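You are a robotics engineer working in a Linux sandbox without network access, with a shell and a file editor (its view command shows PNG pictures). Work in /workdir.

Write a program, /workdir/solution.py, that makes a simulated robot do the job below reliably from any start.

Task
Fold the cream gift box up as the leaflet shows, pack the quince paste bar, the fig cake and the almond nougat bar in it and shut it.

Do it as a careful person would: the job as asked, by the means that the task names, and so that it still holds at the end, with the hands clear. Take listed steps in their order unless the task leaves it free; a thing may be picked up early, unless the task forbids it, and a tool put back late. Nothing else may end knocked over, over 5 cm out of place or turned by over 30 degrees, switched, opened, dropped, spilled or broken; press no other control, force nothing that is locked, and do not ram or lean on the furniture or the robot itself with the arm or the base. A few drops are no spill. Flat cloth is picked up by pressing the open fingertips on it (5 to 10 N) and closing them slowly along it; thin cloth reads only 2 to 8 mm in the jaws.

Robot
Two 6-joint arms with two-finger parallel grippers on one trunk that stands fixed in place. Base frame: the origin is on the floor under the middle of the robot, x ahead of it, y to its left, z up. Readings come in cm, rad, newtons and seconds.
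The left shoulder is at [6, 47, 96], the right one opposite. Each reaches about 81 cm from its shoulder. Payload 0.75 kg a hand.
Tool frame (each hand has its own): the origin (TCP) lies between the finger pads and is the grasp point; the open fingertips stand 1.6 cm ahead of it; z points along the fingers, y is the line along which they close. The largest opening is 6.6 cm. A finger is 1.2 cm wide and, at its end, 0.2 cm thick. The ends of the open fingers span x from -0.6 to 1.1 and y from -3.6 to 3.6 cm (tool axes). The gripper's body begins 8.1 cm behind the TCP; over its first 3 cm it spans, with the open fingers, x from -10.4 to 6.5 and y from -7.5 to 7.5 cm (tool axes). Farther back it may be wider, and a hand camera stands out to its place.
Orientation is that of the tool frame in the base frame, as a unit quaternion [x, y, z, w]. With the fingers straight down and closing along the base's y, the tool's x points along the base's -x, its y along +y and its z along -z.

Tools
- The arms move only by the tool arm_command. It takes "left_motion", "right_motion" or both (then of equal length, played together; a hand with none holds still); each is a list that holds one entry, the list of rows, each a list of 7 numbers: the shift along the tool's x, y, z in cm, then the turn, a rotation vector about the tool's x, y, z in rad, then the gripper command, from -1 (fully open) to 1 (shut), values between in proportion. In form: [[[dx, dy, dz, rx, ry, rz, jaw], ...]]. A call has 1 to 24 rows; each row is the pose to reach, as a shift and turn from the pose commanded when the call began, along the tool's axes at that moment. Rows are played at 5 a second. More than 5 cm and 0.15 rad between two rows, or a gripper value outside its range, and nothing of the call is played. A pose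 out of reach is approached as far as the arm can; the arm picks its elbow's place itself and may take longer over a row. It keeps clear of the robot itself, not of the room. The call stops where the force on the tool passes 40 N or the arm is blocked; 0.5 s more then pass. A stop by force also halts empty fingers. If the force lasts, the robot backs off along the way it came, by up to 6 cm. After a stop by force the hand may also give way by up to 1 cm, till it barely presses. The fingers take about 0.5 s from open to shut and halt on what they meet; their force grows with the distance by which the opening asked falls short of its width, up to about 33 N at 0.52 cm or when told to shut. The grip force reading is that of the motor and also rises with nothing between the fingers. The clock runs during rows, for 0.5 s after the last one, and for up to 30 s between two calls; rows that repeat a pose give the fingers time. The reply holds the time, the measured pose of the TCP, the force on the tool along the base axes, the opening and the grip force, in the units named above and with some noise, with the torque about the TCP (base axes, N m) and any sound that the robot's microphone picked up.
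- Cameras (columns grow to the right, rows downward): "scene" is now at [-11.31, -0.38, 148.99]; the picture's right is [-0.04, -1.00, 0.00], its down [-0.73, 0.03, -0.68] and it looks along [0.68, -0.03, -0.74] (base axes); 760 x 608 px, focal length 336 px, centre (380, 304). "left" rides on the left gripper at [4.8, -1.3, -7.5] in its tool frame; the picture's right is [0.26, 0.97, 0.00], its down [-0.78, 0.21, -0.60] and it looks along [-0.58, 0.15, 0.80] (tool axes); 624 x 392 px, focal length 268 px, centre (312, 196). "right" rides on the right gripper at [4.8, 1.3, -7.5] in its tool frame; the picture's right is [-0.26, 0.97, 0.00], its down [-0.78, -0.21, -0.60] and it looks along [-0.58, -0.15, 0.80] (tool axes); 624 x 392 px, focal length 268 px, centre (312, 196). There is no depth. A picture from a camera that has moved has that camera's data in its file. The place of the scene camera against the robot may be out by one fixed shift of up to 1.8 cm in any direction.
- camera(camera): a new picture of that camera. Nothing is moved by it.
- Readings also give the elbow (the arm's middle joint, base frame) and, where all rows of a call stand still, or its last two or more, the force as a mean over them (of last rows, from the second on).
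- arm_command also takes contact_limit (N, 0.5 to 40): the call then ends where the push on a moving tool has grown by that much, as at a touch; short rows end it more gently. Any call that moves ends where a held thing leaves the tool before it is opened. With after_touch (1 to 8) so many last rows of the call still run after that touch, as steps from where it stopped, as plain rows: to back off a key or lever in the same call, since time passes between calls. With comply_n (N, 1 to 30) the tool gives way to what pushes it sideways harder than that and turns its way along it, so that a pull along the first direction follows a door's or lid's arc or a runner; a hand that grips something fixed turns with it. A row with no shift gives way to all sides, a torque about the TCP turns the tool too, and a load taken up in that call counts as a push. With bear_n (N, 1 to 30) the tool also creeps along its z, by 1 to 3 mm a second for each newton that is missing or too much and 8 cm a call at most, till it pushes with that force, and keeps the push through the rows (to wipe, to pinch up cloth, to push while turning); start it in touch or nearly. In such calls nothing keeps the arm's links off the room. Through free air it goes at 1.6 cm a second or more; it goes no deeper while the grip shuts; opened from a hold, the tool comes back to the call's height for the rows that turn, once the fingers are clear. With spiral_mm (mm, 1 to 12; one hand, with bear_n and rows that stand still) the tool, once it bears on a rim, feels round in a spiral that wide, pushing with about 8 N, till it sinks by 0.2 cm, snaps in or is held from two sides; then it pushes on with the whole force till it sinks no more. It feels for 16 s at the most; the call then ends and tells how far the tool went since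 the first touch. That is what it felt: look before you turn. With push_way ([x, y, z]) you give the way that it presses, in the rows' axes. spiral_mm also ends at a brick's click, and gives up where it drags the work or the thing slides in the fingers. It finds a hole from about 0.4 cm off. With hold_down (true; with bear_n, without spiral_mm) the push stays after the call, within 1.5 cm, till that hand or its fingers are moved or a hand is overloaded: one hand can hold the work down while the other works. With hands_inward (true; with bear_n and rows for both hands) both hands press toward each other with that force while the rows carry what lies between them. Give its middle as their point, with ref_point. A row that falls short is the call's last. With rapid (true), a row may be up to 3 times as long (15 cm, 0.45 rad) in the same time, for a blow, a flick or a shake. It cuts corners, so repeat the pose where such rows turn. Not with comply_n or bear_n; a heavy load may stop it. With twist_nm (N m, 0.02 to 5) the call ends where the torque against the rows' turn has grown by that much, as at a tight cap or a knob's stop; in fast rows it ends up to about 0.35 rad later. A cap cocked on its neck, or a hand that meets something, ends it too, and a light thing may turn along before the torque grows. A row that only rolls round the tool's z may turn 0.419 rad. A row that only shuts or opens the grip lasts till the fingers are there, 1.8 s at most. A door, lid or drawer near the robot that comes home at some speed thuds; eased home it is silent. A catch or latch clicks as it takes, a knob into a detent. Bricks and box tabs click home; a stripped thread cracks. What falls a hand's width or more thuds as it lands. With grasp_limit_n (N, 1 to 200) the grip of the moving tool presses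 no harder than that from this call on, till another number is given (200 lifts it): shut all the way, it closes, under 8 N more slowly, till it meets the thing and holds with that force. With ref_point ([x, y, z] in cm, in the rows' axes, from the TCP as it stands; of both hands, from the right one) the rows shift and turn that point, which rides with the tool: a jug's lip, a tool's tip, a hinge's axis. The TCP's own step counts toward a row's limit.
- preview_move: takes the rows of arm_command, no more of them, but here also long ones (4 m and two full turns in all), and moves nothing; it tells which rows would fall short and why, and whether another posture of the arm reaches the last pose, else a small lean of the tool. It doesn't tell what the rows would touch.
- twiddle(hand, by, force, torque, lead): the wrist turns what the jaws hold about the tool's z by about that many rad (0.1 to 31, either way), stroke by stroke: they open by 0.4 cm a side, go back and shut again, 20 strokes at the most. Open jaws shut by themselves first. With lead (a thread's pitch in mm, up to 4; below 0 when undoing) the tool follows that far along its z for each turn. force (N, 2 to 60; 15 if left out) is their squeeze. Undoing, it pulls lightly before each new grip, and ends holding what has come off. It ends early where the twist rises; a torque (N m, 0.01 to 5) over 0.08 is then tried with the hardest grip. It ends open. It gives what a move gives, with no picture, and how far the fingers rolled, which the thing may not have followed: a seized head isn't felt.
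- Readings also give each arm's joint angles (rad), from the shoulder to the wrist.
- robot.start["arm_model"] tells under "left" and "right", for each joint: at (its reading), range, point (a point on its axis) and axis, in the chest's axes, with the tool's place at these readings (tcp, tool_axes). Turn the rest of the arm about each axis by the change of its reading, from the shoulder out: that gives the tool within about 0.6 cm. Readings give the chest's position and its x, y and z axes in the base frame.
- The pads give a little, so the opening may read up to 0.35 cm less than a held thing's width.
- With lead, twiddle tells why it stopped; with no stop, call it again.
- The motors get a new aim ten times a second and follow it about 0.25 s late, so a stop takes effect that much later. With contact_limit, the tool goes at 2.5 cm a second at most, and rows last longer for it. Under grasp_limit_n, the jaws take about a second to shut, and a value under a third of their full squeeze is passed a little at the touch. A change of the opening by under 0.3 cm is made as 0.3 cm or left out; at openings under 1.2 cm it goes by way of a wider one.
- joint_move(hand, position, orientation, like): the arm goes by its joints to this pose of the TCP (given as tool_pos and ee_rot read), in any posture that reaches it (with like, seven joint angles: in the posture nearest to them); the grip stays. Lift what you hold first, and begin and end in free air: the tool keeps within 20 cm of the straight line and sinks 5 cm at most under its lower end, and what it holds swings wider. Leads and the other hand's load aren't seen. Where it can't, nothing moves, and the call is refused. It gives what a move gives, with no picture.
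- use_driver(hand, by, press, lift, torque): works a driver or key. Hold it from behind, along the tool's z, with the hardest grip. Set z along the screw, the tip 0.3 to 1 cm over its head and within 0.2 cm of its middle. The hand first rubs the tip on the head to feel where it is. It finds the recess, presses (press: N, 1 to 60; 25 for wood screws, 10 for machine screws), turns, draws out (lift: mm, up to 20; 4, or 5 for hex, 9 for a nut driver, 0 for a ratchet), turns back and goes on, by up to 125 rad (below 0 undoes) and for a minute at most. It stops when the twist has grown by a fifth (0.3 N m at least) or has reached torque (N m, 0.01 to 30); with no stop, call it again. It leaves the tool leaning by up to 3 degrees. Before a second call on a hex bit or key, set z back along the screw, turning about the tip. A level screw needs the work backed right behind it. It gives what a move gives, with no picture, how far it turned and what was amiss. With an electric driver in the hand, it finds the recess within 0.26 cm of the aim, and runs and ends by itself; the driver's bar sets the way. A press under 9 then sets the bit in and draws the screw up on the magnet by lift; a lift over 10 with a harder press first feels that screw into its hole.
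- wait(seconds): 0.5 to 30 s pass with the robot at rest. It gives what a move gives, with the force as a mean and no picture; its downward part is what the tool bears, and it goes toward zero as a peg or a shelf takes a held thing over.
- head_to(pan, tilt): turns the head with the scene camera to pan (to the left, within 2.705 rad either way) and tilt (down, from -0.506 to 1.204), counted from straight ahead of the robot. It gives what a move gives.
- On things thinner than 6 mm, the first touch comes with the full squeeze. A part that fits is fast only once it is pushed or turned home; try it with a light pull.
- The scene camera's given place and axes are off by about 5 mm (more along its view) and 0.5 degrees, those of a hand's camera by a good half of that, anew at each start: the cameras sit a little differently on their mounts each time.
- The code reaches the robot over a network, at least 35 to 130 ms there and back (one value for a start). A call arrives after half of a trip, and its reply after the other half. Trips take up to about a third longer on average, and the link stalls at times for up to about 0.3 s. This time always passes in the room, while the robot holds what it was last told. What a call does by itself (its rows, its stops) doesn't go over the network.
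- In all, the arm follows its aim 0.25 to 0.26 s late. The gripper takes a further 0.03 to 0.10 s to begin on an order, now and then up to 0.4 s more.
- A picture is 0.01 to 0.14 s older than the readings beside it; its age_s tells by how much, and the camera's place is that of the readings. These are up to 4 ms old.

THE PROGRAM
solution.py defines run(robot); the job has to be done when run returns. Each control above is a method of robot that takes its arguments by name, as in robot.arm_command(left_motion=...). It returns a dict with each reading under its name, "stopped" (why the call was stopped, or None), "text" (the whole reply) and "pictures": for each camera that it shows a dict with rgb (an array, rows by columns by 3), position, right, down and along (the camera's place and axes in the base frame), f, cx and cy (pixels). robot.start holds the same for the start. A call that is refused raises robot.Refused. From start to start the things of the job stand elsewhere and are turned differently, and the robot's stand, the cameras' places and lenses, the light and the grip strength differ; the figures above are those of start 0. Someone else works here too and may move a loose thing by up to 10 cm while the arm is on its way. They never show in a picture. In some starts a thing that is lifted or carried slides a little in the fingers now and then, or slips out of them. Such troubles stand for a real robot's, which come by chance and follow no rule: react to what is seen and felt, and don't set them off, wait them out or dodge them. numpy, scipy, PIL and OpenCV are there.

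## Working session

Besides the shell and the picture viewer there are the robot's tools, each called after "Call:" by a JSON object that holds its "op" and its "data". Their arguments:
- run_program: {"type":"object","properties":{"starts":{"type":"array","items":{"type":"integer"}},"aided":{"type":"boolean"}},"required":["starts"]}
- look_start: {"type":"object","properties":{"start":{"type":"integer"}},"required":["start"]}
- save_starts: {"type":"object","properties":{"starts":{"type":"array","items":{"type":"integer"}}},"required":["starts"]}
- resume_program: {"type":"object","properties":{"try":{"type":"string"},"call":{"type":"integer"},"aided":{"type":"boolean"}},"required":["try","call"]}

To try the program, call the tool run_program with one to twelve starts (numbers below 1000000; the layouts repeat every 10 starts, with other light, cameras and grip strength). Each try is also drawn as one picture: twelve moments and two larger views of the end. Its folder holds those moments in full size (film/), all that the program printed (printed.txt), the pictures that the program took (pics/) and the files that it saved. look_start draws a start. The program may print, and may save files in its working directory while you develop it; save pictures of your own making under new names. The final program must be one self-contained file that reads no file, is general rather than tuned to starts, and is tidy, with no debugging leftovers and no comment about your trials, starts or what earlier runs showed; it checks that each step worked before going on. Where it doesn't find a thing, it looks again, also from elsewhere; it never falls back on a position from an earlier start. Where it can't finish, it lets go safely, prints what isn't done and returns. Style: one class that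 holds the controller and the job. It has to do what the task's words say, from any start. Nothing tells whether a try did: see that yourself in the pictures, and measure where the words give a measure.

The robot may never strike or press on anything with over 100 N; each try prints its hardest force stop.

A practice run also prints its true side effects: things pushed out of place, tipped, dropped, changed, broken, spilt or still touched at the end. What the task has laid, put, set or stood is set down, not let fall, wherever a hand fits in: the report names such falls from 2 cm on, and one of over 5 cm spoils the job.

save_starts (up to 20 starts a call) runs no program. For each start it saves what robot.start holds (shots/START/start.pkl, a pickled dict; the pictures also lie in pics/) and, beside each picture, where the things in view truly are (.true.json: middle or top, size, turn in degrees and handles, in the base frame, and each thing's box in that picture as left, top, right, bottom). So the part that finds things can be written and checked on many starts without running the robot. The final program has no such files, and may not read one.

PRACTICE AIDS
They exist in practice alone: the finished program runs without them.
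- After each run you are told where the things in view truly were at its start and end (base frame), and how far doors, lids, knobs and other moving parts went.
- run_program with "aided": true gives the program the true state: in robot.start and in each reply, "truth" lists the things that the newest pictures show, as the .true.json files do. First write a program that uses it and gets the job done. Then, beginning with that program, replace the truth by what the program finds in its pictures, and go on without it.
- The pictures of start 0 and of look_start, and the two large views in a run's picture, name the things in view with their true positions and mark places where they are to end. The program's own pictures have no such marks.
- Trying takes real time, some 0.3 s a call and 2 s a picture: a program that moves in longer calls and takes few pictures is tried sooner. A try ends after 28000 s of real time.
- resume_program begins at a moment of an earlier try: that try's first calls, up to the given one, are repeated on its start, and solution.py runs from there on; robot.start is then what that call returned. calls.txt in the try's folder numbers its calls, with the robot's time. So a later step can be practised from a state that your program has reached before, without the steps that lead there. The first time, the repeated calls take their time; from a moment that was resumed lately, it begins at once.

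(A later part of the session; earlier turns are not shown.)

```bash
cd /workdir && cat src/c_fold.py
```

```text
    # ----------------------------------------------------------------------------------- folding

    def box_camera(self, view):
        return self.in_box_frame(self.camera_pose(view), self.origin, self.yaw)

    def confirm(self):
        """Makes sure, just before a hand touches it, that the box is still in its place."""
        view = self.take("scene")
        inside = cv2.erode(silhouette(view, self.box_camera(view), self.folds), np.ones((5, 5), np.uint8))
        bare, card = ((view[key] * inside).sum() for key in ("wood", "card"))
        self.bare = bare / (bare + card + 1)
        if bare > 0.12 * (bare + card) + 40:
            raise Failure("the box has moved")

    def locate(self, view):
        """Finds the box in the scene camera after it may have been pushed some way from where it was."""
        camera, margin, best = self.camera_pose(view), 60, None
        for turn in range(-45, 46, 3):
            mask = silhouette(view, self.in_box_frame(camera, self.origin, self.yaw + turn), self.folds)
            grown = cv2.dilate(mask, np.ones((7, 7), np.uint8))
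            x, y, w, h = cv2.boundingRect(grown)
            shape = np.float32(grown)[y:y + h, x:x + w] - 2 * mask[y:y + h, x:x + w]
            wood = np.pad(view["wood"], margin)[y:y + h + 2 * margin, x:x + w + 2 * margin]
            _, score, _, corner = cv2.minMaxLoc(cv2.matchTemplate(wood, shape, cv2.TM_CCORR))
            if best is None or score > best[0]:
                best = (score, turn, np.array(corner) - margin)
        pixel = project(view, camera, self.origin) + best[2]
        self.origin, self.yaw = on_plane(view, camera, pixel, self.origin[2]), self.yaw + best[1]
        self.track([view], reaches=(5, 4, 3, 2))

    def evidence(self, view):
        """For each pixel, how much it speaks for the box being there, and the picture's slopes off the table's edges."""
        pixels = np.dstack(np.mgrid[:view["card"].shape[0], :view["card"].shape[1]][::-1])
        points = on_plane(view, self.camera_pose(view), pixels, self.origin[2])[..., :2]
        corners = self.table[:, 0]
        inside = np.inf
        for a, b in zip(corners, np.roll(corners, -1, 0)):
            inward = unit((b - a)[::-1] * [-1, 1])
            inside = np.minimum(inside, (points - a) @ inward * np.sign((corners.mean(0) - a) @ inward))
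        sign = view["card"] * (inside > 1.5) * (points[..., 0] < self.far - 1) - view["wood"]
        slopes = [gaussian_filter(np.log(view["blue"] + 20), 1.0, order=order) * (abs(inside) > 2) for order in ((0, 1), (1, 0))]
        return sign * (0.25 if view["camera"] in HANDS else 1.0), slopes

    def measure(self, views, names, loose=()):
        """Finds in these views where the box is and how far the named creases, and the loose ones, are folded."""
        def support(trial):
            folds = {**self.folds, **trial}
            return sum((silhouette(view, pose, folds) * sign).sum() + 6 * edge_support(view, slopes, pose, folds, trial)
                       for view, pose, (sign, slopes) in zip(views, poses, signs)) - 0.5 * sum(
                           abs(fold - expected.get(name, 0)) for name, fold in trial.items())

        signs, expected = [self.evidence(view) for view in views], dict(self.folds)
        free = [name for name in loose if name in self.folds and name not in names] + list(names)
        for groups, step in (([[name] for name in free if name not in names] + [names], 6), ([[name] for name in free], 3)):
            self.locate(views[0])
            poses = [self.box_camera(view) for view in views]
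            for group in groups:
                trials = itertools.product(np.arange(0.0, 121, step), repeat=len(group))
                self.folds.update(max((dict(zip(group, trial)) for trial in trials), key=support))
        self.track(views, free, reaches=(5, 3, 2))
        return min(self.folds[name] for name in names)

    def inspect(self, *names):
        """Takes the hands aside and measures the box with all three cameras; returns the least fold of these creases."""
        self.arrive({hand: self.pose(hand, ASIDE, lean(0, 85), OPEN) for hand in HANDS})
        views = [self.take(camera) for camera in ("scene", *HANDS)]
        self.keep(views, names)
        return self.measure(views, names, ("lid",) if self.latched else ("front", "back", "lid"))

    def withdraw(self, hand, *steps):
        """Takes the hand away by these steps in the box frame, without turning it."""
        tip = forward(hand, self.goal[hand])[0]
        ways = np.cumsum([(0, 0, 0), *steps], 0) * [HANDS[hand], 1, 1] @ rz(self.yaw).T
        self.move(hand, *[(tip + way, None, None, np.zeros(3)) for way in ways], step=2.5)

    def arrive(self, targets):
        """Takes hands to these waypoints; one that has to turn far does so out at the side of the box."""
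        aside = {}
        for hand, (tip, axes, jaw, _) in targets.items():
            if abs(inverse(hand, tip, axes) - self.goal[hand])[3:].max() > 0.7:
                aside[hand] = (self.pose(hand, ASIDE, np.eye(3))[0], axes, jaw)
        if aside:
            self.move_both({hand: [(target[0],)] for hand, target in aside.items()}, step=4.0)
            self.fly(aside)
        self.fly(targets)

    def hold_down(self, hand, u, v, axes, jaw=0.0, above=8.0):
        """Presses the fingertips on a flat part of the box."""
        def at(z, force=0.0):
            return self.pose(hand, np.array([u, v, CARD + 0.5 * abs(axes[2, 0]) + z]), axes, jaw, push=-force * UP)
        self.arrive({hand: at(above)})
        self.confirm()
        self.touch(hand, at(1.0), step=2.0, settle=True)
        self.touch(hand, at(0), at(0, HOLD_FORCE), step=0.5)

    def work(self, hand, waypoints, step, share=0.7):
        """Moves one hand while the other holds the box down and takes this share of the push."""
        holder, rows = OTHER[hand], self.rows(hand, waypoints, step)
        brace = [(self.goal[holder], self.jaw[holder], self.push[holder] * UP - share * push * [1, 1, 0])
                 for _, _, push in rows]
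        if not self.play({hand: rows, holder: brace}):
            raise Failure(f"the {hand} hand was stopped")

    def follow(self, hand, waypoints, gain=2.0):
        """Like work, but halts at each waypoint and adds to the push what it takes to keep the soft arm on its way."""
        extra = np.zeros(3)
        for tip, axes, jaw, push in waypoints:
            self.work(hand, [(tip, axes, jaw, push + extra)], 0.7)
            extra = np.clip(extra + gain * (tip - self.where(hand)[0]), -6, 6)

    def prise(self, hand, edge, outward, axes, radius, angle, force):
        """Lifts a flap off the table by the friction of one fingertip, pressed hard against its edge."""
        way = rz(outward) @ [1, 0, 0]

        def at(out, up, push=(0, 0, 0)):
            point = np.array([*edge, 0.2 * np.hypot(*axes[:2, 2])]) + out * way + up * UP
            return self.pose(hand, point, axes, OPEN, way, push)

        def arc(a, push):
            return at(radius * (cosd(a) - 1), radius * sind(a), -push * (cosd(a) * way + sind(a) * UP))

        self.arrive({hand: at(0.9, 4)})
        self.track([self.take(hand)], reaches=(8, 5, 3, 2), slack=0.3)
        self.move(hand, at(0.85, 0.8), step=1.5, settle=True)
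        self.work(hand, [at(0.8, 0), at(0.8, 0, -4 * UP), at(0, 0, -4 * UP)]
                  + [at(0, 0, -4 * UP - force * part * way) for part in (0.2, 0.4, 0.6, 0.8, 1)], 0.25)
        self.work(hand, [at(0, 0, -2 * UP - force * way)] + [arc(a, force) for a in np.linspace(0, angle, 5)], 0.3)
        self.work(hand, [arc(angle, 0), at(1.5, radius * sind(angle))], 1.0)

    def raise_front(self):
        """Prises up the right front ear, slips a finger under it to the front wall and lifts that."""
        axes = lean(-20, 30, 90)

        def at(u, fold, radius=4.6, inward=0.0, force=0.0):
            point = [u, -HALF_DEPTH, 0.15] + rx(-fold) @ [0, -radius, -0.55 * sind(fold)]
            return self.pose("right", point, axes, OPEN, -UP, force * rx(-fold) @ UP - [inward, 0, 0])

        self.hold_down("left", -3.0, -4.9, lean(22, 50))
        self.prise("right", (15.5, -7.9), 0, lean(0, 78, 90), 5.5, 30, 14)
        self.note("prised", "right front ear", cams=["right"])
        self.arrive({"right": self.pose("right", np.array([17.0, -9.7, 3]), axes, OPEN, -UP)})
        self.move("right", at(16.5, 12, 4.2), settle=True)
        self.work("right", [at(16.2, 0, 4.2), at(10.5, 0), at(10.3, 0, inward=4)], 0.5)
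        self.work("right", [at(10.0, 8, inward=7, force=8), at(9.2, 14, inward=7, force=9), at(8.5, 22, inward=6, force=9)], 0.3)
        self.note("under", "front", "right front ear", cams=["right"])
        self.work("right", [at(8.2, fold, inward=2, force=9) for fold in range(30, 61, 10)], 0.8)
        self.note("60", "front", "right front ear", cams=["right"])
        self.work("right", [at(8.2, fold, inward=2, force=9) for fold in range(70, 91, 10)], 0.8)
        self.note("pushed", "front", "right front ear", cams=["right"])
        self.work("right", [at(8.2, 65), at(8.2, 35), at(8.2, 20), at(17, 20)], 2.0)
        self.folds.update({"front": 42.0, "right front ear": 12.0})
        self.withdraw("left", (2, 2, 9), (18, 0, 2))
        self.withdraw("right", (4, 0, 8))

    def on_front(self, hand, fold, jaw, radius=2.9, shift=(0, 0, 0), force=0.0, roll=0.0):
        """The waypoint with the jaws astride the front wall; roll tips the box about its side that is nearer to the hand."""
        pivot = np.array([10.3, 0, 0])
        point = np.add([5.8, -HALF_DEPTH, CARD / 2], shift) + rx(-fold) @ [0, -radius, 0]
        return self.pose(hand, pivot + ry(roll) @ (point - pivot), ry(roll) @ rx(90 - fold) @ ry(20) @ lean(-90, 90, -90),
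                         jaw, push=-force * UP)

    def check_pinch(self, hand, layers=1):
        if self.width(hand) < (layers - 0.75) * CARD:
            raise Failure(f"the {hand} hand has missed the card")

    def pinch_front(self, hand):
        """Takes the box by its front wall and sets it in its place; returns the wall's fold."""
        fold = max(self.folds["front"], 78)
        shift = (0, -3.0 * sind(max(70 - self.folds["front"], 0)), 0)
        jaw, deep = (4.0, 2.8) if self.latched else (5.6, 2.0)
        self.arrive({hand: self.on_front(hand, fold, jaw, 9.0, shift)})
        self.confirm()
        self.touch(hand, self.on_front(hand, fold, jaw, deep, shift), step=1.5)
        self.move(hand, self.on_front(hand, fold, 0.0, deep + 0.4, shift), self.on_front(hand, fold, 0.0, 2.9, shift), hold=2)
        self.note("pinched %.2f" % self.width(hand), "front")
        self.check_pinch(hand)
        self.origin, self.yaw = self.work_place()
        self.touch(hand, self.on_front(hand, fold, 0.0), step=1.0)
        return fold

    def release_front(self, hand, fold):
        self.move(hand, self.on_front(hand, fold, 0.0), step=1.5)
        self.move(hand, *[self.on_front(hand, fold, 4.0, radius) for radius in (2.9, 2.9, 9.0)])

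    def fold_front(self):
        """Bends the front wall far over the floor, so that it springs back to nearly upright."""
        self.move("right", *[self.on_front("right", fold, 0.0, force=4)
                             for fold in np.linspace(self.pinch_front("right"), 140, 7)], hold=1)
        self.note("turned", "front")
        self.move("right", *[self.on_front("right", fold, 0.0) for fold in range(124, 73, -10)])
        self.release_front("right", 76)
        self.folds["front"] = 72.0
        self.note("rest", "front")

    def raise_back(self):
        """Lifts the box by its front wall to get the jaws round a wing of the lid, and swings the back wall up by that."""
        def on_wing(fold, jaw, force=0.0):
            normal, bend = rx(fold) @ UP, np.interp(fold, (15, 60), (35, 18))
            point = rx(fold) @ ([9.2, 11.8, 0] + ry(-bend) @ [0.4, 0, 0]) + [0, HALF_DEPTH, 0]
            axes = rx(min(fold, 85)) @ ry(-bend) @ lean(np.interp(fold, (15, 70), (0, 18)), 0, 90)
            return self.pose("left", point, axes, jaw, -normal, force * normal)

        def under(u, z):
            return self.pose("left", np.array([u, 17.5, z]), lean(0, 35, 90), 5.6, -UP)

        self.pinch_front("right")
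        self.move("right", self.on_front("right", 78, 0.0, shift=9 * UP), step=2.0)
        self.arrive({"left": under(17.5, 3.5)})
        self.check_pinch("right")
        self.move("left", under(16.5, 0.5), under(9.8, 0.5), step=1.5)
        self.note("under", "front", "back", "left wing")
        self.move("right", self.on_front("right", 82, 0.0), step=1.5)
        self.move("left", under(9.8, 1.2), on_wing(8, 0.0), hold=2)
        self.note("pinched %.2f" % self.width("left"), "front", "back", "left wing")
        self.release_front("right", 84)
        self.check_pinch("left")
        self.folds.update({"back": 8.0, "left wing": 30.0})
        self.hold_down("right", 0, -0.5, lean(-10, 55))
        self.work("left", [on_wing(8, 1.5)] + [on_wing(fold, 2.0, force=3) for fold in range(20, 91, 10)], 1.5)
        self.note("pushed", "back", "lid", "left wing")
        self.work("left", [on_wing(fold, 3.0) for fold in range(80, 39, -10)], 2.5)
        self.folds.update({"back": 44.0, "left wing": 18.0})
        self.withdraw("left", (9, 0, 3))
        self.withdraw("right", (0, 0, 8))

    def fold_back(self):
        """Bends the back wall far over the floor by the lid, so that it springs back to nearly upright."""
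        def on_lid(fold, u=8.0, force=0.0):
            normal = rx(fold) @ UP
            point = rx(fold) @ [u, 11.0, -np.interp(fold, (85, 150), (0, 0.6))] + [0, HALF_DEPTH, 0]
            slant, bend = np.interp(fold, (60, 100, 145), (16, 18, 38)), np.interp(fold, (60, 145), (10, 0))
            return self.pose("left", point, rx(min(fold, 85)) @ ry(-bend) @ lean(slant, 0, 90), OPEN, -normal, force * normal)

        start = np.clip(self.folds["back"] - 7, 32, 60)
        self.hold_down("right", 14.5, -1.5, lean(0, 45), 3.4)
        self.arrive({"left": on_lid(start, 18.0)})
        self.work("left", [on_lid(start)] + [on_lid(fold, force=3) for fold in np.linspace(start + 15, 156, 11)]
                  + [on_lid(160, force=9)] * 3, 1.5)
        self.note("pushed", "back", "lid", "left wing", "front")
        self.work("left", [on_lid(fold) for fold in range(150, 69, -10)] + [on_lid(70, 17.5)], 2.5)
        self.folds.update(back=81.0, lid=3.0)
        self.note("back done", "back", "lid", "left wing", "front")
        self.withdraw("right", (0, 0, 8))

    def fold_ears(self, hand):
        """Pushes the ears on one side far inward, while the other hand holds the box down by its flat side."""
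        self.hold_down(OTHER[hand], 14.0, 0.0, lean(0, 45), OPEN)
        for wall, side in (("back", 1), ("front", -1)):
            def at(angle, reach=3.9):
                turn, shift = panel_frames({**self.folds, f"right {wall} ear": angle})[f"right {wall} ear"]
                point = [9.98 + reach, side * np.interp(angle, (40, 150), (8.9, 7.1)), -0.15]
                return self.pose(hand, turn @ point + shift, lean(-10 * side, 34, 25 - 10 * side))
            self.arrive({hand: at(-25, 8.5)})
            self.work(hand, [at(-25, 4.6)] + [at(angle) for angle in range(-10, 156, 15)], 1.0)
            self.note("pushed", wall, f"{hand} {wall} ear")
            self.work(hand, [at(angle) for angle in (120, 95, 70)] + [at(50, 9)], 2.0)
            self.folds[f"{hand} {wall} ear"] = 75.0
        self.withdraw(OTHER[hand], (0, 0, 8))

    def on_side(self, hand, folds, elevation, jaw, finger, radius, force=0.0, drag=0.0):
        """The waypoint with one fingertip on the outside of a side's inner wall, at these folds of its three creases."""
        turn, shift = panel_frames(dict(zip(("right outer", "right top", "right inner"), folds)))["right inner"]
        axes = rx(np.interp(elevation, (45, 62, 85), (0, 7, 21))) @ lean(0, elevation, 90)
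        return self.pose(hand, turn @ [16.3 + radius, -1.4, -0.1] + shift, axes, jaw, finger * np.array([1, 0, -1]),
                         turn @ [drag, 0, force])

    def raise_side(self, hand):
        """Tips the box by its front wall to get a finger under a side, sets it down again and swings the side upright."""
        names = [f"{hand} {part}" for part in ("outer", "top", "inner", "front ear", "back ear")] + ["front", "back"]
        holder = OTHER[hand]

        def under(u):
            return self.pose(hand, np.array([u, -1.4, 0.7]), lean(0, 28, 90), OPEN, -UP)

        fold = self.pinch_front(holder)
        self.move(holder, self.on_front(holder, fold, 0.0, shift=1.2 * UP, roll=5), step=1.0, settle=True)
        self.arrive({hand: self.pose(hand, np.array([27.0, -1.4, 4.0]), lean(0, 28, 90), OPEN, -UP)})
        self.check_pinch(holder)
        self.touch(hand, under(25.5), under(19.2), step=1.5)
        self.note("under", *names[:3], "front")
        self.move(holder, self.on_front(holder, fold + 3, 0.0), self.on_front(holder, fold + 3, 0.0, force=HOLD_FORCE), step=0.8)
        self.note("down", *names[:3], "front")
        self.work(hand, [self.on_side(hand, (outer, outer / 12, outer / 12), 28, OPEN, 1, 3.2, 2) for outer in range(10, 91, 10)], 1.5)
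        self.note("up", *names)
        self.work(hand, [self.on_side(hand, (outer, 0, 0), 28, OPEN, 1, 3.2) for outer in (70, 50, 35)]
                  + [self.on_side(hand, (30, 0, 0), 35, OPEN, 1, 9.5)], 2.5)
        self.folds[f"{hand} outer"] = 43.0
        self.release_front(holder, fold)
        self.withdraw(hand, (0, 0, 6))

    def roll_side(self, hand):
        """Pushes a side upright with one finger, just above its top strip so that the strip bends first."""
        names = [f"{hand} {part}" for part in ("outer", "top", "inner")] + ["front", "back"]

        def at(folds, radius, force=0.0, drag=0.0):
            return self.on_side(hand, folds, 35, 4.2, -1, radius, force, drag)

        start = (np.clip(self.folds[f"{hand} outer"] - 9, 28, 34), 0, 0)
        self.arrive({hand: at(start, 9.5)})
        if self.folds.get(f"{hand} inner", 0) > 30:
            self.work(hand, [at(start, 4.0)] + [at((outer, 46, 25), 1.9) for outer in range(45, 91, 15)], 1.0)
            self.note(f"upright {self.tipbox(hand)}", *names)
        else:
            self.work(hand, [at(start, 2.0)] + [at((outer, 5, 5), 2.9 - outer / 53, 3) for outer in range(45, 91, 15)], 1.5)
            self.note(f"upright {self.tipbox(hand)}", *names)
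            self.follow(hand, [at((90, top, 8 + top / 3), 1.2, 11, top / 6) for top in (8, 16, 26, 36, 46)], gain=4.0)
        self.work(hand, [(None, None, None, -10 * UP)], 0.3)
        self.note(f"level {self.tipbox(hand)} {np.linalg.norm(self.where(hand)[0] - forward(hand, self.goal[hand])[0]):.2f}", *names)
        if HANDS[hand] * self.in_box(self.where(hand)[0])[0] > 10.9:
            raise Failure(f"the top of the {hand} side has not bent")
        self.folds.update({f"{hand} outer": 89.0, f"{hand} top": 46.0, f"{hand} inner": 25.0,
                           f"{hand} front ear": 89.0, f"{hand} back ear": 89.0})

    def lock_side(self, hand, rocking=((),)):
        """Rolls the inner wall down over the ears, squeezes it upright and slides its tabs into their slots.

        While the top strip is being pressed down, the other hand passes through the waypoints in rocking.
        """
        names = [f"{hand} {part}" for part in ("outer", "top", "inner")] + ["front", "back"]

        def at(top, inner, elevation, jaw, radius, force=0.0, drag=0.0):
            return self.on_side(hand, (90, top, inner), elevation, jaw, -1, radius, force, drag)

        self.move_both({hand: [at(66, 28, 31, 4.2, 1.0, 14, 4), at(98, 22, 29, 4.2, 1.0, 20, 16)], OTHER[hand]: rocking}, step=0.3, hold=1)
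        self.note(f"top {self.tipbox(hand)}", *names)
        self.move(hand, at(85, 30, 40, 4.5, 1.0, 10, 6), at(85, 35, 88, 4.5, 1.3, 8, 6), step=0.5)
        self.note(f"turned {self.tipbox(hand)}", *names)
        self.move(hand, at(98, 36, 90, 4.5, 1.6, 7, 6), at(98, 44, 93, 4.5, 2.8, 4, 4),
                  at(98, 53, 97, 4.2, 4.1, 2, 3), at(98, 58, 97, 3.8, 4.1, 2), step=0.3)
        self.note("astride", *names)
        self.move(hand, at(84, 80, 97, 2.8, 4.1, 0, -2), at(68, 103, 97, 2.0, 4.1, 0, -2), step=0.3)
        self.move(hand, (*at(64, 116, 97, 1.45, 4.1)[:2], 0.0, np.zeros(3)), hold=4)
        self.note("squeezed %.2f" % self.width(hand), *names)
        if not 2 * CARD < self.width(hand) < 5 * CARD:
            raise Failure(f"the {hand} side has not rolled over its ears")
        tip, axes, _, _ = at(70, 110, 92, 1.0, 3.0)
        for grip in (8, 12, 16, 16):
            self.move(hand, (tip, axes, None, np.zeros(3)), hold=3, step=0.2, grasp_limit_n=3)
            self.move(hand, (tip,), hold=3, grasp_limit_n=grip)
            self.note("gripped %.2f %s" % (self.width(hand), self.tipbox(hand)), *names)
            self.move(hand, (tip - 0.3 * UP, None, None, -1.7 * grip * UP), hold=2, step=0.2)
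            if self.clicks < 2:
                self.move(OTHER[hand], *rocking)
            self.note("slid %.2f %s" % (self.width(hand), self.tipbox(hand)), *names)
            if self.clicks >= 2:
                break
        self.move(hand, (tip, None, 3.0, np.zeros(3)), hold=2, grasp_limit_n=200)
        self.move(hand, (tip + 5 * UP, None, 4.0), (tip + 8 * UP, None, OPEN), step=2.0)
        self.note("released", *names)

    def press_ears(self, hand):
        """Holds the front and back walls upright by laying a finger across the top edge of either ear.

        Returns waypoints that rock the hand, so that at some moment it bears on both ears alike.
        """
        names = ["front", "back", f"{hand} front ear", f"{hand} back ear"]

        def at(fold, above=0.0, force=0.0, tilt=0.0):
            turn, shift = panel_frames({"back": fold, "right back ear": 80})["right back ear"]
            u, v, z = turn @ [13.9, 10.13, CARD / 2] + shift
            axes = lean(0, 30, tilt)
            return self.pose(hand, [u, 0.3, z + above] + axes @ [-1.0, 0, 2.0], axes, 2 * v - 1.7, push=-force * UP)

        self.arrive({hand: at(69, 4)})
        self.move(hand, at(69, 1), step=1.5, settle=True)
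        self.move(hand, at(69), at(69, force=12), step=0.5)
        self.note("touch", *names, cams=[hand])
        self.move(hand, *[at(fold, force=14) for fold in range(72, 91, 3)], hold=1)
        self.note("pressed", *names, cams=[hand])
        self.folds.update(front=90.0, back=89.0)
        return [at(90, force=14, tilt=tilt) for tilt in (5, 10, 14, 7, 0, -7, -14, -10, -5, 0)]

    def close_side(self, hand):
        """Rolls a side over the ears and latches it; for the first one, the other hand holds the walls upright."""
        holder, self.clicks = OTHER[hand], 0
        self.pinch_front(holder)
        self.move(holder, *[self.on_front(holder, 91, 0.0, force=force) for force in (0, HOLD_FORCE)], step=0.5)
        self.folds["front"] = 90.0
        self.note("held", "front", "back")
        self.roll_side(hand)
        if self.latched:
            self.lock_side(hand)
            self.release_front(holder, 89)
        else:
            self.release_front(holder, 86)
            self.note("let go", "front", "back", f"{hand} outer", f"{hand} top")
            self.lock_side(hand, self.press_ears(holder))
            self.withdraw(holder, (0, -1, 9))

    def side_latched(self, hand):
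        """Whether a side stays upright by itself; one that has not latched springs back, with its creases half bent."""
        outer, top, inner = parts = [f"{hand} {part}" for part in ("outer", "top", "inner")]
        if self.clicks >= 2:
            self.folds.update(zip(parts, (90.0, 80.0, 99.0)))
            if self.inspect(outer) > 80:
                self.latched.add(hand)
                self.folds.update(zip(parts, (90.0, 80.0, 99.0)), front=88.0, back=88.0)
                return True
        self.folds.update(zip(parts, (50.0, 15.0, 50.0)))
        self.inspect(outer, inner)
        return False
```

```bash
cd /workdir && cat src/d_pack.py src/e_shut.py src/f_job.py src/z_dev.py; cat dev/full.py dev/mk.py dev/d.sh dev/logs.sh
```

```text
    # ----------------------------------------------------------------------------------- packets

    def see_packet(self, name, view, near=(42.0, 0.0), span=58.0):
        """The packet's x, y and yaw, or None."""
        pose, top = self.camera_pose(view), self.origin[2] + PACKET[2]
        score, place = match_packet(view, pose, name, np.array([*near[:2], top]), span, 0.5, range(0, 180, 15))
        if score > 0.6:
            score, place = match_packet(view, pose, name, np.array([*place[:2], top]), 1.0, 0.1,
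                                        place[2] + np.arange(-15, 16, 1.5))
        return place if score > 0.82 else None

    def find_packets(self):
        """Finds the packets with the scene camera; for one that is hidden, the hands go and look as well."""
        found = {}
        for spot in (None, (27, -42), (38, -22), (48, -36), (24, -26)):
            if spot:
                self.fly({hand: (*self.room_pose(hand, (*spot, 25), -165, 80), OPEN) for hand in HANDS})
            for camera in ("scene", *HANDS) if spot else ("scene",):
                view = self.take(camera)
                places = {name: self.see_packet(name, view) for name in WRAPPERS if name not in found}
                found.update({name: place for name, place in places.items() if place is not None})
                if len(found) == len(WRAPPERS):
                    return found
        raise Failure(" and ".join(f"the {name}" for name in WRAPPERS if name not in found) + " cannot be found")

    def clear_of_leaflet(self, tip, axes):
        x, y, _ = (tip + (HAND_CORNERS - TIP) @ axes.T).T
        return not ((x > self.far - 1.5) & (abs(y) < 30)).any()

    def plan_carry(self, hand, place, target, holds, lift=2.5, into_box=False):
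        """Waypoints from the packet's place to the target, with the first of these holds that the arm can keep."""
        beside = self.pose(hand, np.array([23.0, 0.0, 0.8]), np.eye(3))[0]
        least = wrap(target[2] - place[2], 180)
        for hold, turn in itertools.product(holds, sorted((least, least - 180, least + 180), key=abs)[:2 if lift else 1]):
            start, end = (np.array([*point[:2], self.origin[2] + grasp_height(hold)]) for point in (place, target))
            way = [(start + part * ((beside if into_box else end) - start) + lift * UP,
                    rz(target[2] - (1 - part) * turn) @ hold) for part in np.linspace(0, 1, 6)]
            if into_box:
                way += [(beside + 6.9 * UP, way[-1][1]), (end + 6.9 * UP, way[-1][1])]
            way = [(start, way[0][1]), *way, (end + CARD * into_box * UP, way[-1][1])]
            try:
                q = np.array([[inverse(hand, tip + [-0.4, 0, z], axes) for tip, axes in way] for z in (0, 10)])
            except OutOfReach:
                continue
            if (abs(np.diff(q, axis=1)).max() < 1.0 and abs(q[..., 5]).max() < 2.8 and q[..., 1].max() < 1.12
                    and q[..., 4].min() > 0.25 and all(self.clear_of_leaflet(*pose) for pose in way)
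                    and self.can_follow(hand, [q[1, 0], *q[0], q[1, -1]])):
                return way
        return None

    def pick(self, hand, name, place, axes):
        """Looks at the packet from close by and takes it gently by its long sides; False if it is not there."""
        def over(height):
            return np.array([*place[:2], self.origin[2] + height])

        self.fly({hand: (over(12), axes, OPEN)})
        for _ in range(4):
            self.move(hand, (over(5), axes, OPEN), step=2.0, settle=True)
            seen = self.see_packet(name, self.take(hand), place, 7.0)
            if seen is None or abs(wrap(seen[2] - place[2], 180)) > 12:
                break
            axes, shift, place = rz(wrap(seen[2] - place[2], 180)) @ axes, np.hypot(*(seen - place)[:2]), seen
            if shift < 1.2:
                if (self.move(hand, (over(3), axes), (over(grasp_height(axes)),), step=1.0, settle=True)
                        and self.move(hand, (None, None, 0.0), hold=7, grasp_limit_n=3.5)
                        and abs(self.width(hand) - PACKET[1]) < 0.7):
                    return True
                break
        self.move(hand, (None, None, OPEN), (forward(hand, self.goal[hand])[0] + 9 * UP,), grasp_limit_n=200)
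        return False

    def carry(self, hand, name, place, way):
        """Takes a packet from its place along the way and sets it down; False if it did not get there."""
        if not self.pick(hand, name, place, way[0][1]):
            return False
        tip, down = forward(hand, self.goal[hand])[0], way[-1][0]
        held = (self.move(hand, (tip + way[1][0] - way[0][0],), *way[2:-1], step=2.0, settle=True)
                and self.width(hand) > PACKET[1] - 0.6
                and self.move(hand, (np.minimum(way[-2][0], down + 1.5 * UP),), step=1.0, settle=True)
                and self.move(hand, (down,), step=0.5, hold=1))
        self.move(hand, (None, None, max(self.width(hand), PACKET[1]) + 0.6), hold=2)
        self.move(hand, (forward(hand, self.goal[hand])[0] + 9 * UP,), step=2.0)
        self.move(hand, (None, None, OPEN), grasp_limit_n=200)
        return held

    def lay_aside(self, name, places, failures):
        """Carries a packet to a free spot at the side; one that can only be held askew is first slid to a better place."""
        def holds(tilts):
            found = [rz(flip) @ rx(tilt) @ ry(slant) @ FINGERS_DOWN
                     for tilt in tilts for slant in (0, 15, -15, 30, -30) for flip in (0, 180)]
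            return found[2 * failures:] + found[:2 * failures]

        place = places[name]
        hand = "left" if place[1] > 0 else "right"
        spots = [np.array([x, *np.copysign((46, 50), place[1])]) for x in range(34, 57)]
        spot = min(spots, key=lambda spot: abs(spot[0] - place[0]) + 100 * sum(
            max(0, 11 - np.hypot(*(spot - places[other])[:2])) for other in places if other != name))
        nearer = place + [*(5 * unit([42, np.copysign(34, place[1])] - place[:2])), 0]
        way = (self.plan_carry(hand, place, spot, holds((0, 7, -7)))
               or self.plan_carry(hand, place, nearer, holds((0, 7, -7, 14, -14, 20, -20)), lift=0))
        if not way:
            raise Failure(f"the {name} is out of reach")
        return self.carry(hand, name, place, way)

    def clear_room(self):
        """Lays the packets out of the way of the hands and of the blank, turned so that they can be carried into the box."""
        failures = dict.fromkeys(WRAPPERS, 0)
        for _ in range(12):
            places = self.find_packets()
            astray = [name for name, (x, y, yaw) in places.items()
                      if not (len(self.latched) == 2 and self.holds(places[name]))
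                      and not (42 < abs(y) < 52 and 31 < x < 59 and abs(wrap(yaw - np.copysign(50, y), 180)) < 20)]
            if not astray:
                return places
            failures[astray[0]] += not self.lay_aside(astray[0], places, failures[astray[0]])
            self.park()
        raise Failure("the packets could not be laid out of the way")

    def in_box(self, place):
        """A place on the table as u and v in the box frame."""
        return (rz(-self.yaw) @ np.array([*(place - self.origin)[:2], 0.0]))[:2]

    def holds(self, place):
        return (abs(self.in_box(place)) < (9.5, 5.5)).all()

    def pack(self):
        """Lays the packets side by side in the box."""
        for _ in range(9):
            self.park()
            places = self.clear_room()
            self.locate(self.take("scene"))
            packed = {name: self.in_box(place) for name, place in places.items() if self.holds(place)}
            if len(packed) == len(places):
                return
            name = max(set(places) - set(packed), key=lambda name: places[name][1])
            slot = next(u for u in SLOTS if all(abs(u - other[0]) > 2.7 for other in packed.values()))
            target = np.array([*self.at([slot, 0.35, 0])[:2], self.yaw + 90])
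            hand = "left" if places[name][1] > 0 else "right"
            way = self.plan_carry(hand, places[name], target, [rz(-90) @ lean(-90, 75, 180)], into_box=True)
            if not way:
                raise Failure(f"the {name} cannot be carried into the box")
            self.carry(hand, name, places[name], way)
            self.withdraw(hand, (16, -3, 2))
        raise Failure("the packets could not all be packed")

    # ---------------------------------------------------------------------------------- shutting

    def on_lid(self, hand, fold, point, axes, jaw=0.0, finger=(0, 0, 0), push=(0, 0, 0)):
        """A waypoint that rides on the lid: point and axes are counted from its hinge, with the lid upright."""
        return self.pose(hand, LID_HINGE + rx(fold) @ point, rx(fold) @ axes, jaw, rx(fold) @ finger, push)

    def on_tuck(self, lid, fold, jaw, back=0.0, push=(0, 0, 0)):
        """The right hand's waypoint with its jaws astride the tuck flap, or that far back from there."""
        axes = rx(fold) @ lean(0, 24, 180)
        point = [4.8, -0.15, 11.17] + rx(fold) @ [0, 0, 1.9] - back * axes[:, 2]
        return self.on_lid("right", lid, point, axes, jaw, push=push)

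    def hold_tuck(self):
        """Pinches the tuck flap, sets the lid upright by it and holds the box down."""
        lid, fold = self.folds["lid"], self.folds.get("tuck", 0.0)
        self.arrive({"right": self.on_tuck(lid, fold, 5.0, 8.0)})
        self.confirm()
        self.touch("right", self.on_tuck(lid, fold, 5.0), step=1.5, settle=True)
        self.move("right", self.on_tuck(lid, fold, 0.0), hold=3)
        self.note("pinched %.2f" % self.width("right"), "lid", "tuck")
        self.check_pinch("right")
        self.move("right", *[self.on_tuck(part * lid, part * fold, 0.0, push=-10 * (1 - part) * UP)
                             for part in np.linspace(1, 0, 7)], step=1.0)
        self.folds.update(lid=0.0, tuck=0.0)
        self.note("held", "lid", "tuck", "left wing")

    def on_flap(self, hand, crease, outward, axes, fold, radius, force=0.0):
        """The waypoint with the front finger on the back of a flap of the lid, and the other one behind the lid."""
        normal = cosd(fold) * FRONT - sind(fold) * outward
        point = crease + radius * (cosd(fold) * outward + sind(fold) * FRONT) - 0.3 * normal
        return self.on_lid(hand, 0, point, axes, np.clip(1.2 - point[1], 0, OPEN), FRONT, force * normal)

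    def fold_tuck(self):
        """Creases the pinched tuck flap far forward and lets go of it."""
        self.work("right", [self.on_tuck(0, fold, 0.0, push=3 * rx(fold) @ FRONT) for fold in range(0, 61, 10)], 1.0)
        self.note("60", "lid", "tuck")
        self.work("right", [self.on_tuck(0, fold, 0.0, push=3 * rx(fold) @ FRONT) for fold in range(70, 126, 11)], 1.0)
        self.note("125", "lid", "tuck")
        self.work("right", [self.on_tuck(0, fold, 0.0) for fold in range(115, 54, -15)], 1.0)
        self.move("right", self.on_tuck(0, 55, 3.0), self.on_tuck(0, 55, 3.0), self.on_tuck(0, 55, 3.0, 8.0), step=2.0)
        self.folds["tuck"] = 55.0
        self.note("rest", "lid", "tuck")

    def fold_wing(self, hand):
        """Pushes a wing forward from behind and keeps it pinched flat against the lid."""
        def at(fold, radius=3.0, force=0.0):
            return self.on_flap(hand, np.array([9.2, 0, 7.2]), np.array([1, 0, 0]), lean(0, 20, 180), fold, radius, force)

        self.arrive({hand: at(-18, 8.0)})
        self.work(hand, [at(-30), at(-5)], 0.7)
        self.follow(hand, [at(fold, force=min(2 + fold / 20, 4.5)) for fold in range(10, 166, 14)])
        self.note("165", "lid", f"{hand} wing")
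        self.work(hand, [self.on_wing(hand, 0, np.zeros(3))] * 4, 0.6)
        self.note("flat %.2f" % self.width(hand), "lid", f"{hand} wing", "tuck")
        self.check_pinch(hand, 2)
        self.folds[f"{hand} wing"] = 103.0
        self.move(hand, (None, None, None, -12 * UP))

    def let_go_lid(self, hand):
        """Opens the jaws that hold the lid's edge a little and draws them out to the side."""
        tip, axes = forward(hand, self.goal[hand])
        self.move(hand, *[(tip - back * axes[:, 2], axes, jaw, np.zeros(3))
                          for back, jaw in ((0, 1.8), (0, 1.8), (3, 2.2), (6, 3.0), (11, 3.0))], step=1.0)

    def on_wing(self, hand, fold, push):
        """The waypoint with a flat wing and the lid between the jaws."""
        return self.on_lid(hand, fold, [6.2, -0.15, 7.2], lean(0, 20, 180), push=push)

    def lower_lid(self):
        """Swings the lid half shut with both wings held flat, so that they come down inside the side walls."""
        self.move_both({hand: [self.on_wing(hand, fold, -8 * UP) for fold in range(0, 46, 5)] for hand in HANDS}, step=1.0)
        self.folds["lid"] = 45.0
        self.note("half", "lid", "tuck")
        self.let_go_lid("right")
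        self.note("right out", "lid", "right wing")

    def tuck_in(self):
        """The left hand lowers the lid while the right one holds the tuck flap in, so that it passes behind the front wall."""
        axes = lean(-85, 47)

        def behind(lid, fold, radius=3.2, force=0.0):
            normal = rx(lid + fold) @ FRONT
            point = LID_HINGE + rx(lid) @ [-3.0, 0, 11.17] + rx(lid + fold) @ [0, 0.45, radius]
            return self.pose("right", point, axes, push=force * normal)

        def on_top(lid, above=0.0, force=0.0):
            return self.pose("right", LID_HINGE + rx(lid) @ [0, 0.5 + above, 9.6], axes, push=-force * UP)

        def both(steps):
            self.move_both({"right": [behind(lid, fold, np.interp(lid, (60, 71), (3.2, 2.6)), 7) for lid, fold in steps],
                            "left": [self.on_wing("left", lid, -5 * UP - 5 * rx(lid + fold) @ FRONT) for lid, fold in steps]},
                           step=9.0)

        self.arrive({"right": behind(45, 15, 5.5)})
        self.move("right", behind(45, 30, 3.6), behind(45, 50), step=0.8)
        self.note("touch", "lid", "tuck")
        both([(45, fold) for fold in range(55, 121, 5)])
        self.note("bent", "lid", "tuck")
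        both([(lid, 120) for lid in range(47, 62, 2)])
        self.note("61", "lid", "tuck")
        both([(lid, 120) for lid in range(62, 71)])
        self.note("70", "lid", "tuck")
        self.move_both({"right": [behind(70, 100, 2.4), behind(70, 65, 2.2), behind(70, 10, 2.0), on_top(70, 1.8), on_top(70)],
                        "left": [self.on_wing("left", 70, -5 * UP)]}, step=0.8)
        self.note("on top", "lid", "tuck")
        self.let_go_lid("left")
        self.note("left out", "lid", "tuck", "left wing")
        self.move("right", on_top(80, force=4), on_top(90, force=4), step=0.4)
        self.note("90", "lid", "tuck")
        self.move("right", on_top(90, force=18), hold=2)
        self.note("home", "lid", "tuck")
        self.withdraw("right", (0, 0, 3), (0, 0, 6))
        self.folds.update({"lid": 90.0, "tuck": 90.0, "left wing": 90.0})
        self.note("free", "lid", "tuck", "left wing", "right wing")

    def shut(self):
        self.hold_tuck()
        self.fold_wing("left")
        self.fold_tuck()
        self.fold_wing("right")
        self.lower_lid()
        self.mark("half")
        self.tuck_in()
        self.withdraw("left", (4, 0, 8))

    # --------------------------------------------------------------------------------------- job

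    def back_off(self):
        """Lets go of whatever the hands touch and draws them back along their fingers, then upward."""
        paths = {}
        for hand in HANDS:
            self.resync(hand)
            tip, axes = self.where(hand)
            jaw = min(self.width(hand) + 1.5, OPEN)
            for back in (8, 5, 2, 0):
                try:
                    paths[hand] = self.rows(hand, [(tip, axes, jaw), (tip,), (tip - back * axes[:, 2],),
                                                   (tip - back * axes[:, 2] + back * UP,)], 1.5)
                    break
                except OutOfReach:
                    continue
        self.play(paths, grasp_limit_n=200)

    def recentre(self, slack):
        """Brings the box back to its place if it has been pushed more than this far from there."""
        origin, yaw = self.work_place()
        if np.linalg.norm(self.origin - origin) > slack or abs(wrap(self.yaw - yaw)) > 3 * slack:
            if self.folds.get("front", 0) > 22:
                self.release_front("right", self.pinch_front("right"))
                self.inspect("front")
            else:
                self.park()
                self.place_blank()

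    def achieve(self, goal, step, check):
        """Does a step, and repeats it until the check finds that it has worked."""
        for _ in range(4):
            try:
                step()
            except Failure as trouble:
                print(f"{goal}: {trouble}")
                self.back_off()
            if check():
                return
        raise Failure(f"{goal} did not work")

    def on_box(self, goal, step, check, slack=2.2):
        self.achieve(goal, lambda: self.recentre(slack) or step(), check)

    def fold_up(self):
        self.on_box("raising the front wall", self.raise_front, lambda: self.inspect("front") > 22)
        self.on_box("folding the front wall", self.fold_front, lambda: self.inspect("front") > 54, slack=7.0)
        self.on_box("raising the back wall", self.raise_back, lambda: self.inspect("back") > 32)
        self.on_box("folding the back wall", self.fold_back, lambda: self.inspect("back") > 62)
        for hand in HANDS:
            self.on_box(f"folding the {hand} ears", lambda: self.fold_ears(hand),
                        lambda: self.inspect(f"{hand} front ear", f"{hand} back ear") > 55)
        for hand in HANDS:
            self.on_box(f"raising the {hand} side", lambda: self.raise_side(hand), lambda: self.inspect(f"{hand} outer") > 28)
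        for hand in HANDS:
            self.on_box(f"latching the {hand} side", lambda: self.close_side(hand), lambda: self.side_latched(hand))

    def all_packed(self):
        self.park()
        places = self.find_packets()
        self.locate(self.take("scene"))
        return all(map(self.holds, places.values()))

    def do_job(self):
        self.achieve("laying out the work", self.prepare, lambda: self.ready)
        self.fold_up()
        self.on_box("packing", self.pack, self.all_packed)
        self.inspect("lid")
        self.on_box("shutting", self.shut, lambda: self.inspect("lid") > 80)
        self.park()


import os, pickle, base64, time, traceback
np.set_printoptions(precision=2,suppress=True,linewidth=200)
def short(n): return n.replace('right ','R').replace('left ','L').replace('front ear','fe').replace('back ear','be')
class Counter:
    def __init__(s,r,n): s.r=r; s.n=n; s.start=r.start; s.Refused=r.Refused; s.T={}; s.seen=[]; s.fresh=set(); s.f=open('log.txt','w'); s.note(r.start)
    def note(s,r):
        if r.get('truth') and r.get('pictures'):
            s.seen=[]
            for t in r['truth']:
                n=t['name'].replace('cream gift box ','').replace('cream gift box','box').replace(' wall','').replace('lid wing','wing').replace(' flap',''); s.T[n]=t; s.seen.append(n); s.fresh.add(n)
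    def __getattr__(s,k):
        def f(**kw):
            s.n+=1; r=getattr(s.r,k)(**kw)
            if k=='preview_move': return r
            if k!='camera': s.fresh=set()
            s.note(r)
            extra=[l for l in r.get('text','').split('\n') if l.strip() and not l.startswith(('stops so','t:','left_','right_','chest','head','left joints','right joints','truth'))]
            if k!='camera' and (extra or r.get('stopped')): print(f'   #{s.n} TEXT',str(extra)[:300],file=s.f); s.f.flush()
            return r
        return f
class Dev(BoxPacker):
    def log(s,*a): print(f"#{s.robot.n} {s.reading['t']:.0f}s",*a,file=s.robot.f); s.robot.f.flush()
    def mark(s,name):
        name=name.replace('the ','').replace(' ','_')
        while os.path.exists(f'state_{name}.pkl') and not getattr(s,'dry',0): name+='+'
        st={k:v for k,v in s.__dict__.items() if k not in('robot','reading','dry','VERB','note') and not callable(v)}
        pickle.dump((s.robot.n,st),open(f'state_{name}.pkl','wb')); s.log('MARK',name)
    def truth(s,tag='',cam='scene',take=True):
        if take: s.take(cam)
        T=s.robot.T
        if 'box' in T:
            b=T['box']; s.log('TRUE',tag,b['centre'],b['yaw'],b['tilt'],{n:round(T[n]['now']) for n in s.robot.seen if 'now' in T[n] and abs(T[n]['now'])>1.5})
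    def note(s,tag,*names,cams=('scene',)):
        for c in cams: s.robot.camera(camera=c)
        T=s.robot.T
        def derive():
            b=T.get('box',{})
            for w,sg in (('front',-1),('back',1)):
                if w in s.robot.fresh or not b or b['centre']==0: continue
                es=[]
                for h in HANDS:
                    n=f'{h} {w} ear'
                    if n in s.robot.fresh:
                        v=sg*(rz(-b['yaw'])@(np.array(T[n]['centre'])-b['centre']))[1]-5.75; bb=2.75*sind(T[n]['now'])
                        es.append(np.degrees(np.arccos(np.clip(v/np.hypot(2.68,bb),-1,1))-np.arctan2(bb,2.68)))
                if es: T[w]={'now':np.mean(es)+0.0,'derived':1}; s.robot.fresh.add(w)
        for c in HANDS:
            if any(n not in s.robot.fresh for n in names): derive()
            if any(n not in s.robot.fresh for n in names): s.robot.camera(camera=c)
        derive(); b=T.get('box',{})
        s.log('  ',tag,' '.join(short(n)+':'+(('~' if 'derived' in T[n] else '')+str(round(T[n]['now'])) if n in s.robot.fresh else '?') for n in names),'box',b.get('centre'),b.get('yaw'),*(['tilt',b['tilt']] if b.get('tilt') else []),'F',np.int32(rz(-s.yaw)@s.reading['left_contact_force']),np.int32(rz(-s.yaw)@s.reading['right_contact_force']))
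    def confirm(s):
        try: super().confirm()
        except Failure: s.truth('MOVED bare %.2f'%s.bare,take=False); raise
        if s.bare>0.06: s.report('confirm bare %.2f'%s.bare,())
    def keep(s,views,names):
        if getattr(s,'dry',0): return
        st={k:s.__dict__[k] for k in('origin','yaw','folds','offset','mount_error','far','table')}
        pickle.dump(([{k:(np.uint8(v.clip(0,255)) if k in('red','green','blue','card','wood') else v) for k,v in w.items() if k!='slopes'} for w in views],names,st,{n:s.robot.T[n] for n in s.robot.fresh}),open(f'insp_{s.robot.n}.pkl','wb'))
    def inspect(s,*names): r=super().inspect(*names); s.report('INSPECT',names+('front','back')); return r
    def achieve(s,goal,step,check):
        done=s.__dict__.setdefault('done',[])
        if goal in done: return
        def chk():
            ok=check()
            if ok: done.append(goal)
            s.mark(goal+('' if ok else ' failed')); return ok
        super().achieve(goal,step,chk)
    def report(s,tag,free):
        T=s.robot.T; b=T.get('box')
        if b and b['centre']!=0: s.log('  ',tag,'at',s.origin[:2].round(1),'err',s.origin[:2]-b['centre'][:2],round(s.yaw-b['yaw'],1),' '.join(f"{short(k)}:{s.folds.get(k,0):.0f}/{round(T[k]['now']) if k in s.robot.fresh else '?'}" for k in s.folds if k in free or k in s.robot.fresh and abs(T[k]['now']-s.folds[k])>7))
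    VERB=False; DATA=[]
    def play(s,paths,**k):
        ok=super().play(paths,**k)
        for h in paths: s.DATA.append((h,s.aim[h].copy(),s.joints(h),s.reading[h+'_contact_force'],s.reading.get(h+'_torque'),s.push[h]))
        return ok
    def work(s,h,*a,**k):
        super().work(h,*a,**k)
        if s.VERB:
            t,R=s.where(h); g,G=forward(h,s.goal[h]); B=rz(-s.yaw)
            s.log('      w goal',B@(g-s.origin),'err',B@(t-g),'rot',np.round(B@np.degrees(to_rotvec(R@G.T)),1),'push',np.round(B@s.push[h]),'F',np.round(B@s.reading[h+'_contact_force']),'holder err',B@(s.where(OTHER[h])[0]-forward(OTHER[h],s.goal[OTHER[h]])[0]),np.round(B@s.reading[OTHER[h]+'_contact_force']))
    def see_packet(s,name,view,*a):
        p=super().see_packet(name,view,*a); t=s.robot.T.get(name)
        if p is None: s.log('   see',name[:3],view['camera'],'None',t and t['centre'])
        elif t and a: s.log('   see',name[:3],view['camera'],'err',p[:2]-t['centre'][:2],round(wrap(p[2]-t['yaw'],180),1))
        return p
    def pick(s,hand,name,*a):
        ok=super().pick(hand,name,*a); s.log('pick',name[:3],ok,'width',s.width(hand),'grip',s.reading.get(hand+'_grip_force')); return ok
    def carry(s,hand,name,place,way):
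        ok=super().carry(hand,name,place,way); s.robot.camera(camera='scene'); t=s.robot.T.get(name,{}); s.log('carry',name[:3],ok,place,'->',way[-1][0][:2],'tilt %.0f slant %.0f lift %.1f'%(*np.degrees(np.arcsin(way[0][1][2,[1,0]])),(way[1][0]-way[0][0])[2]),'true',t.get('centre'),t.get('yaw'),t.get('tilt')); return ok
    def tipbox(s,h): return rz(-s.yaw)@(s.where(h)[0]-s.origin)
    def calibrate(s):
        t=time.process_time(); fit=super().calibrate()
        s.log('CAL n',{c:sum(x['camera']==c for x in s.sightings) for c in s.mount_error},'chi %.2f max %.1f'%(np.sqrt(np.mean(fit.fun[30:]**2)),abs(fit.fun).max()),'box',s.origin,round(s.yaw,1),'cpu %.1f'%(time.process_time()-t))
        s.truth('cal',take=False)
    def drag(s,points,middle,turn):
        s.log('DRAG from',s.origin[:2],round(s.yaw),'turn %.0f'%turn,'to',middle[:2],{h:p[:2].tolist() for h,p in points.items()},'far',s.far); super().drag(points,middle,turn)
def run(robot):
    n,st=pickle.loads(base64.b64decode(STATE)) if STATE else (0,{})
    b=Dev(Counter(robot,n)); b.__dict__.update(st); b.VERB=False
    b.__dict__.setdefault('latched',set())
    import builtins; globals()['print']=lambda *a,**k: builtins.print(*a,**k) if k else b.log('PRINT',*a)
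    try: script(b)
    except Exception: b.log('FAILED',traceback.format_exc()[-700:])
def script(b):
    b.do_job(); b.note('END','lid','tuck','left wing','right wing')
# usage: mk.py script.py [run state]
import sys,glob,base64,pickle
parts=sorted(glob.glob('/workdir/src/[a-z]_*.py')); st=''
if len(sys.argv)>2:
    d=glob.glob('/workdir/runs/'+sys.argv[2]+'*')[0]; raw=open(f'{d}/state_{sys.argv[3]}.pkl','rb').read(); st=base64.b64encode(raw).decode(); print(d.split('/')[-1],'call',pickle.loads(raw)[0])
src=''.join(open(p).read() for p in parts)+f'\nSTATE={st!r}\n'+open(sys.argv[1]).read()
compile(src,'solution.py','exec'); open('/workdir/solution.py','w').write(src)
# dry run summary: worst clearance per function
python3 dev/dry.py 2>&1 | python3 -c "
import sys,re,collections
W=collections.OrderedDict()
for l in sys.stdin:
    if not l.startswith('#'): print(l.rstrip()[:200]); continue
    p=l.split(); fn=p[1].replace('<lambda>/','')
    for t in p[3:]:
        pass
    for m in re.finditer(r'(\S+\|[a-zA-Z. 0-9]+):(\S+?)@',' '.join(p[3:])):
        k,v=m.group(1),m.group(2); d=W.setdefault(fn,{})
        try: v=float(v); d[k]=min(v,d.get(k,9))
        except ValueError: d[k]=v
for f,d in W.items(): print(f,' '.join(f'{k}:{v}' for k,v in d.items())[:220])
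"; grep -E "PRINT|FAILED" /tmp/dry/log.txt
# usage: logs.sh [prefix] [grep pattern]
p=${1:-$(ls /workdir/runs | tail -1 | cut -c1-3)}; [ "$p" = "-" ] && p=$(ls /workdir/runs | tail -1 | cut -c1-3)
for d in /workdir/runs/${p}_*; do echo "== $(basename $d)"; grep -E "${2:-.}" $d/log.txt | cut -c1-260; done
```

```bash
cd /workdir && cp -r src /tmp/src_075 && python3 dev/mk.py dev/full.py && nproc
```

```text
2
```

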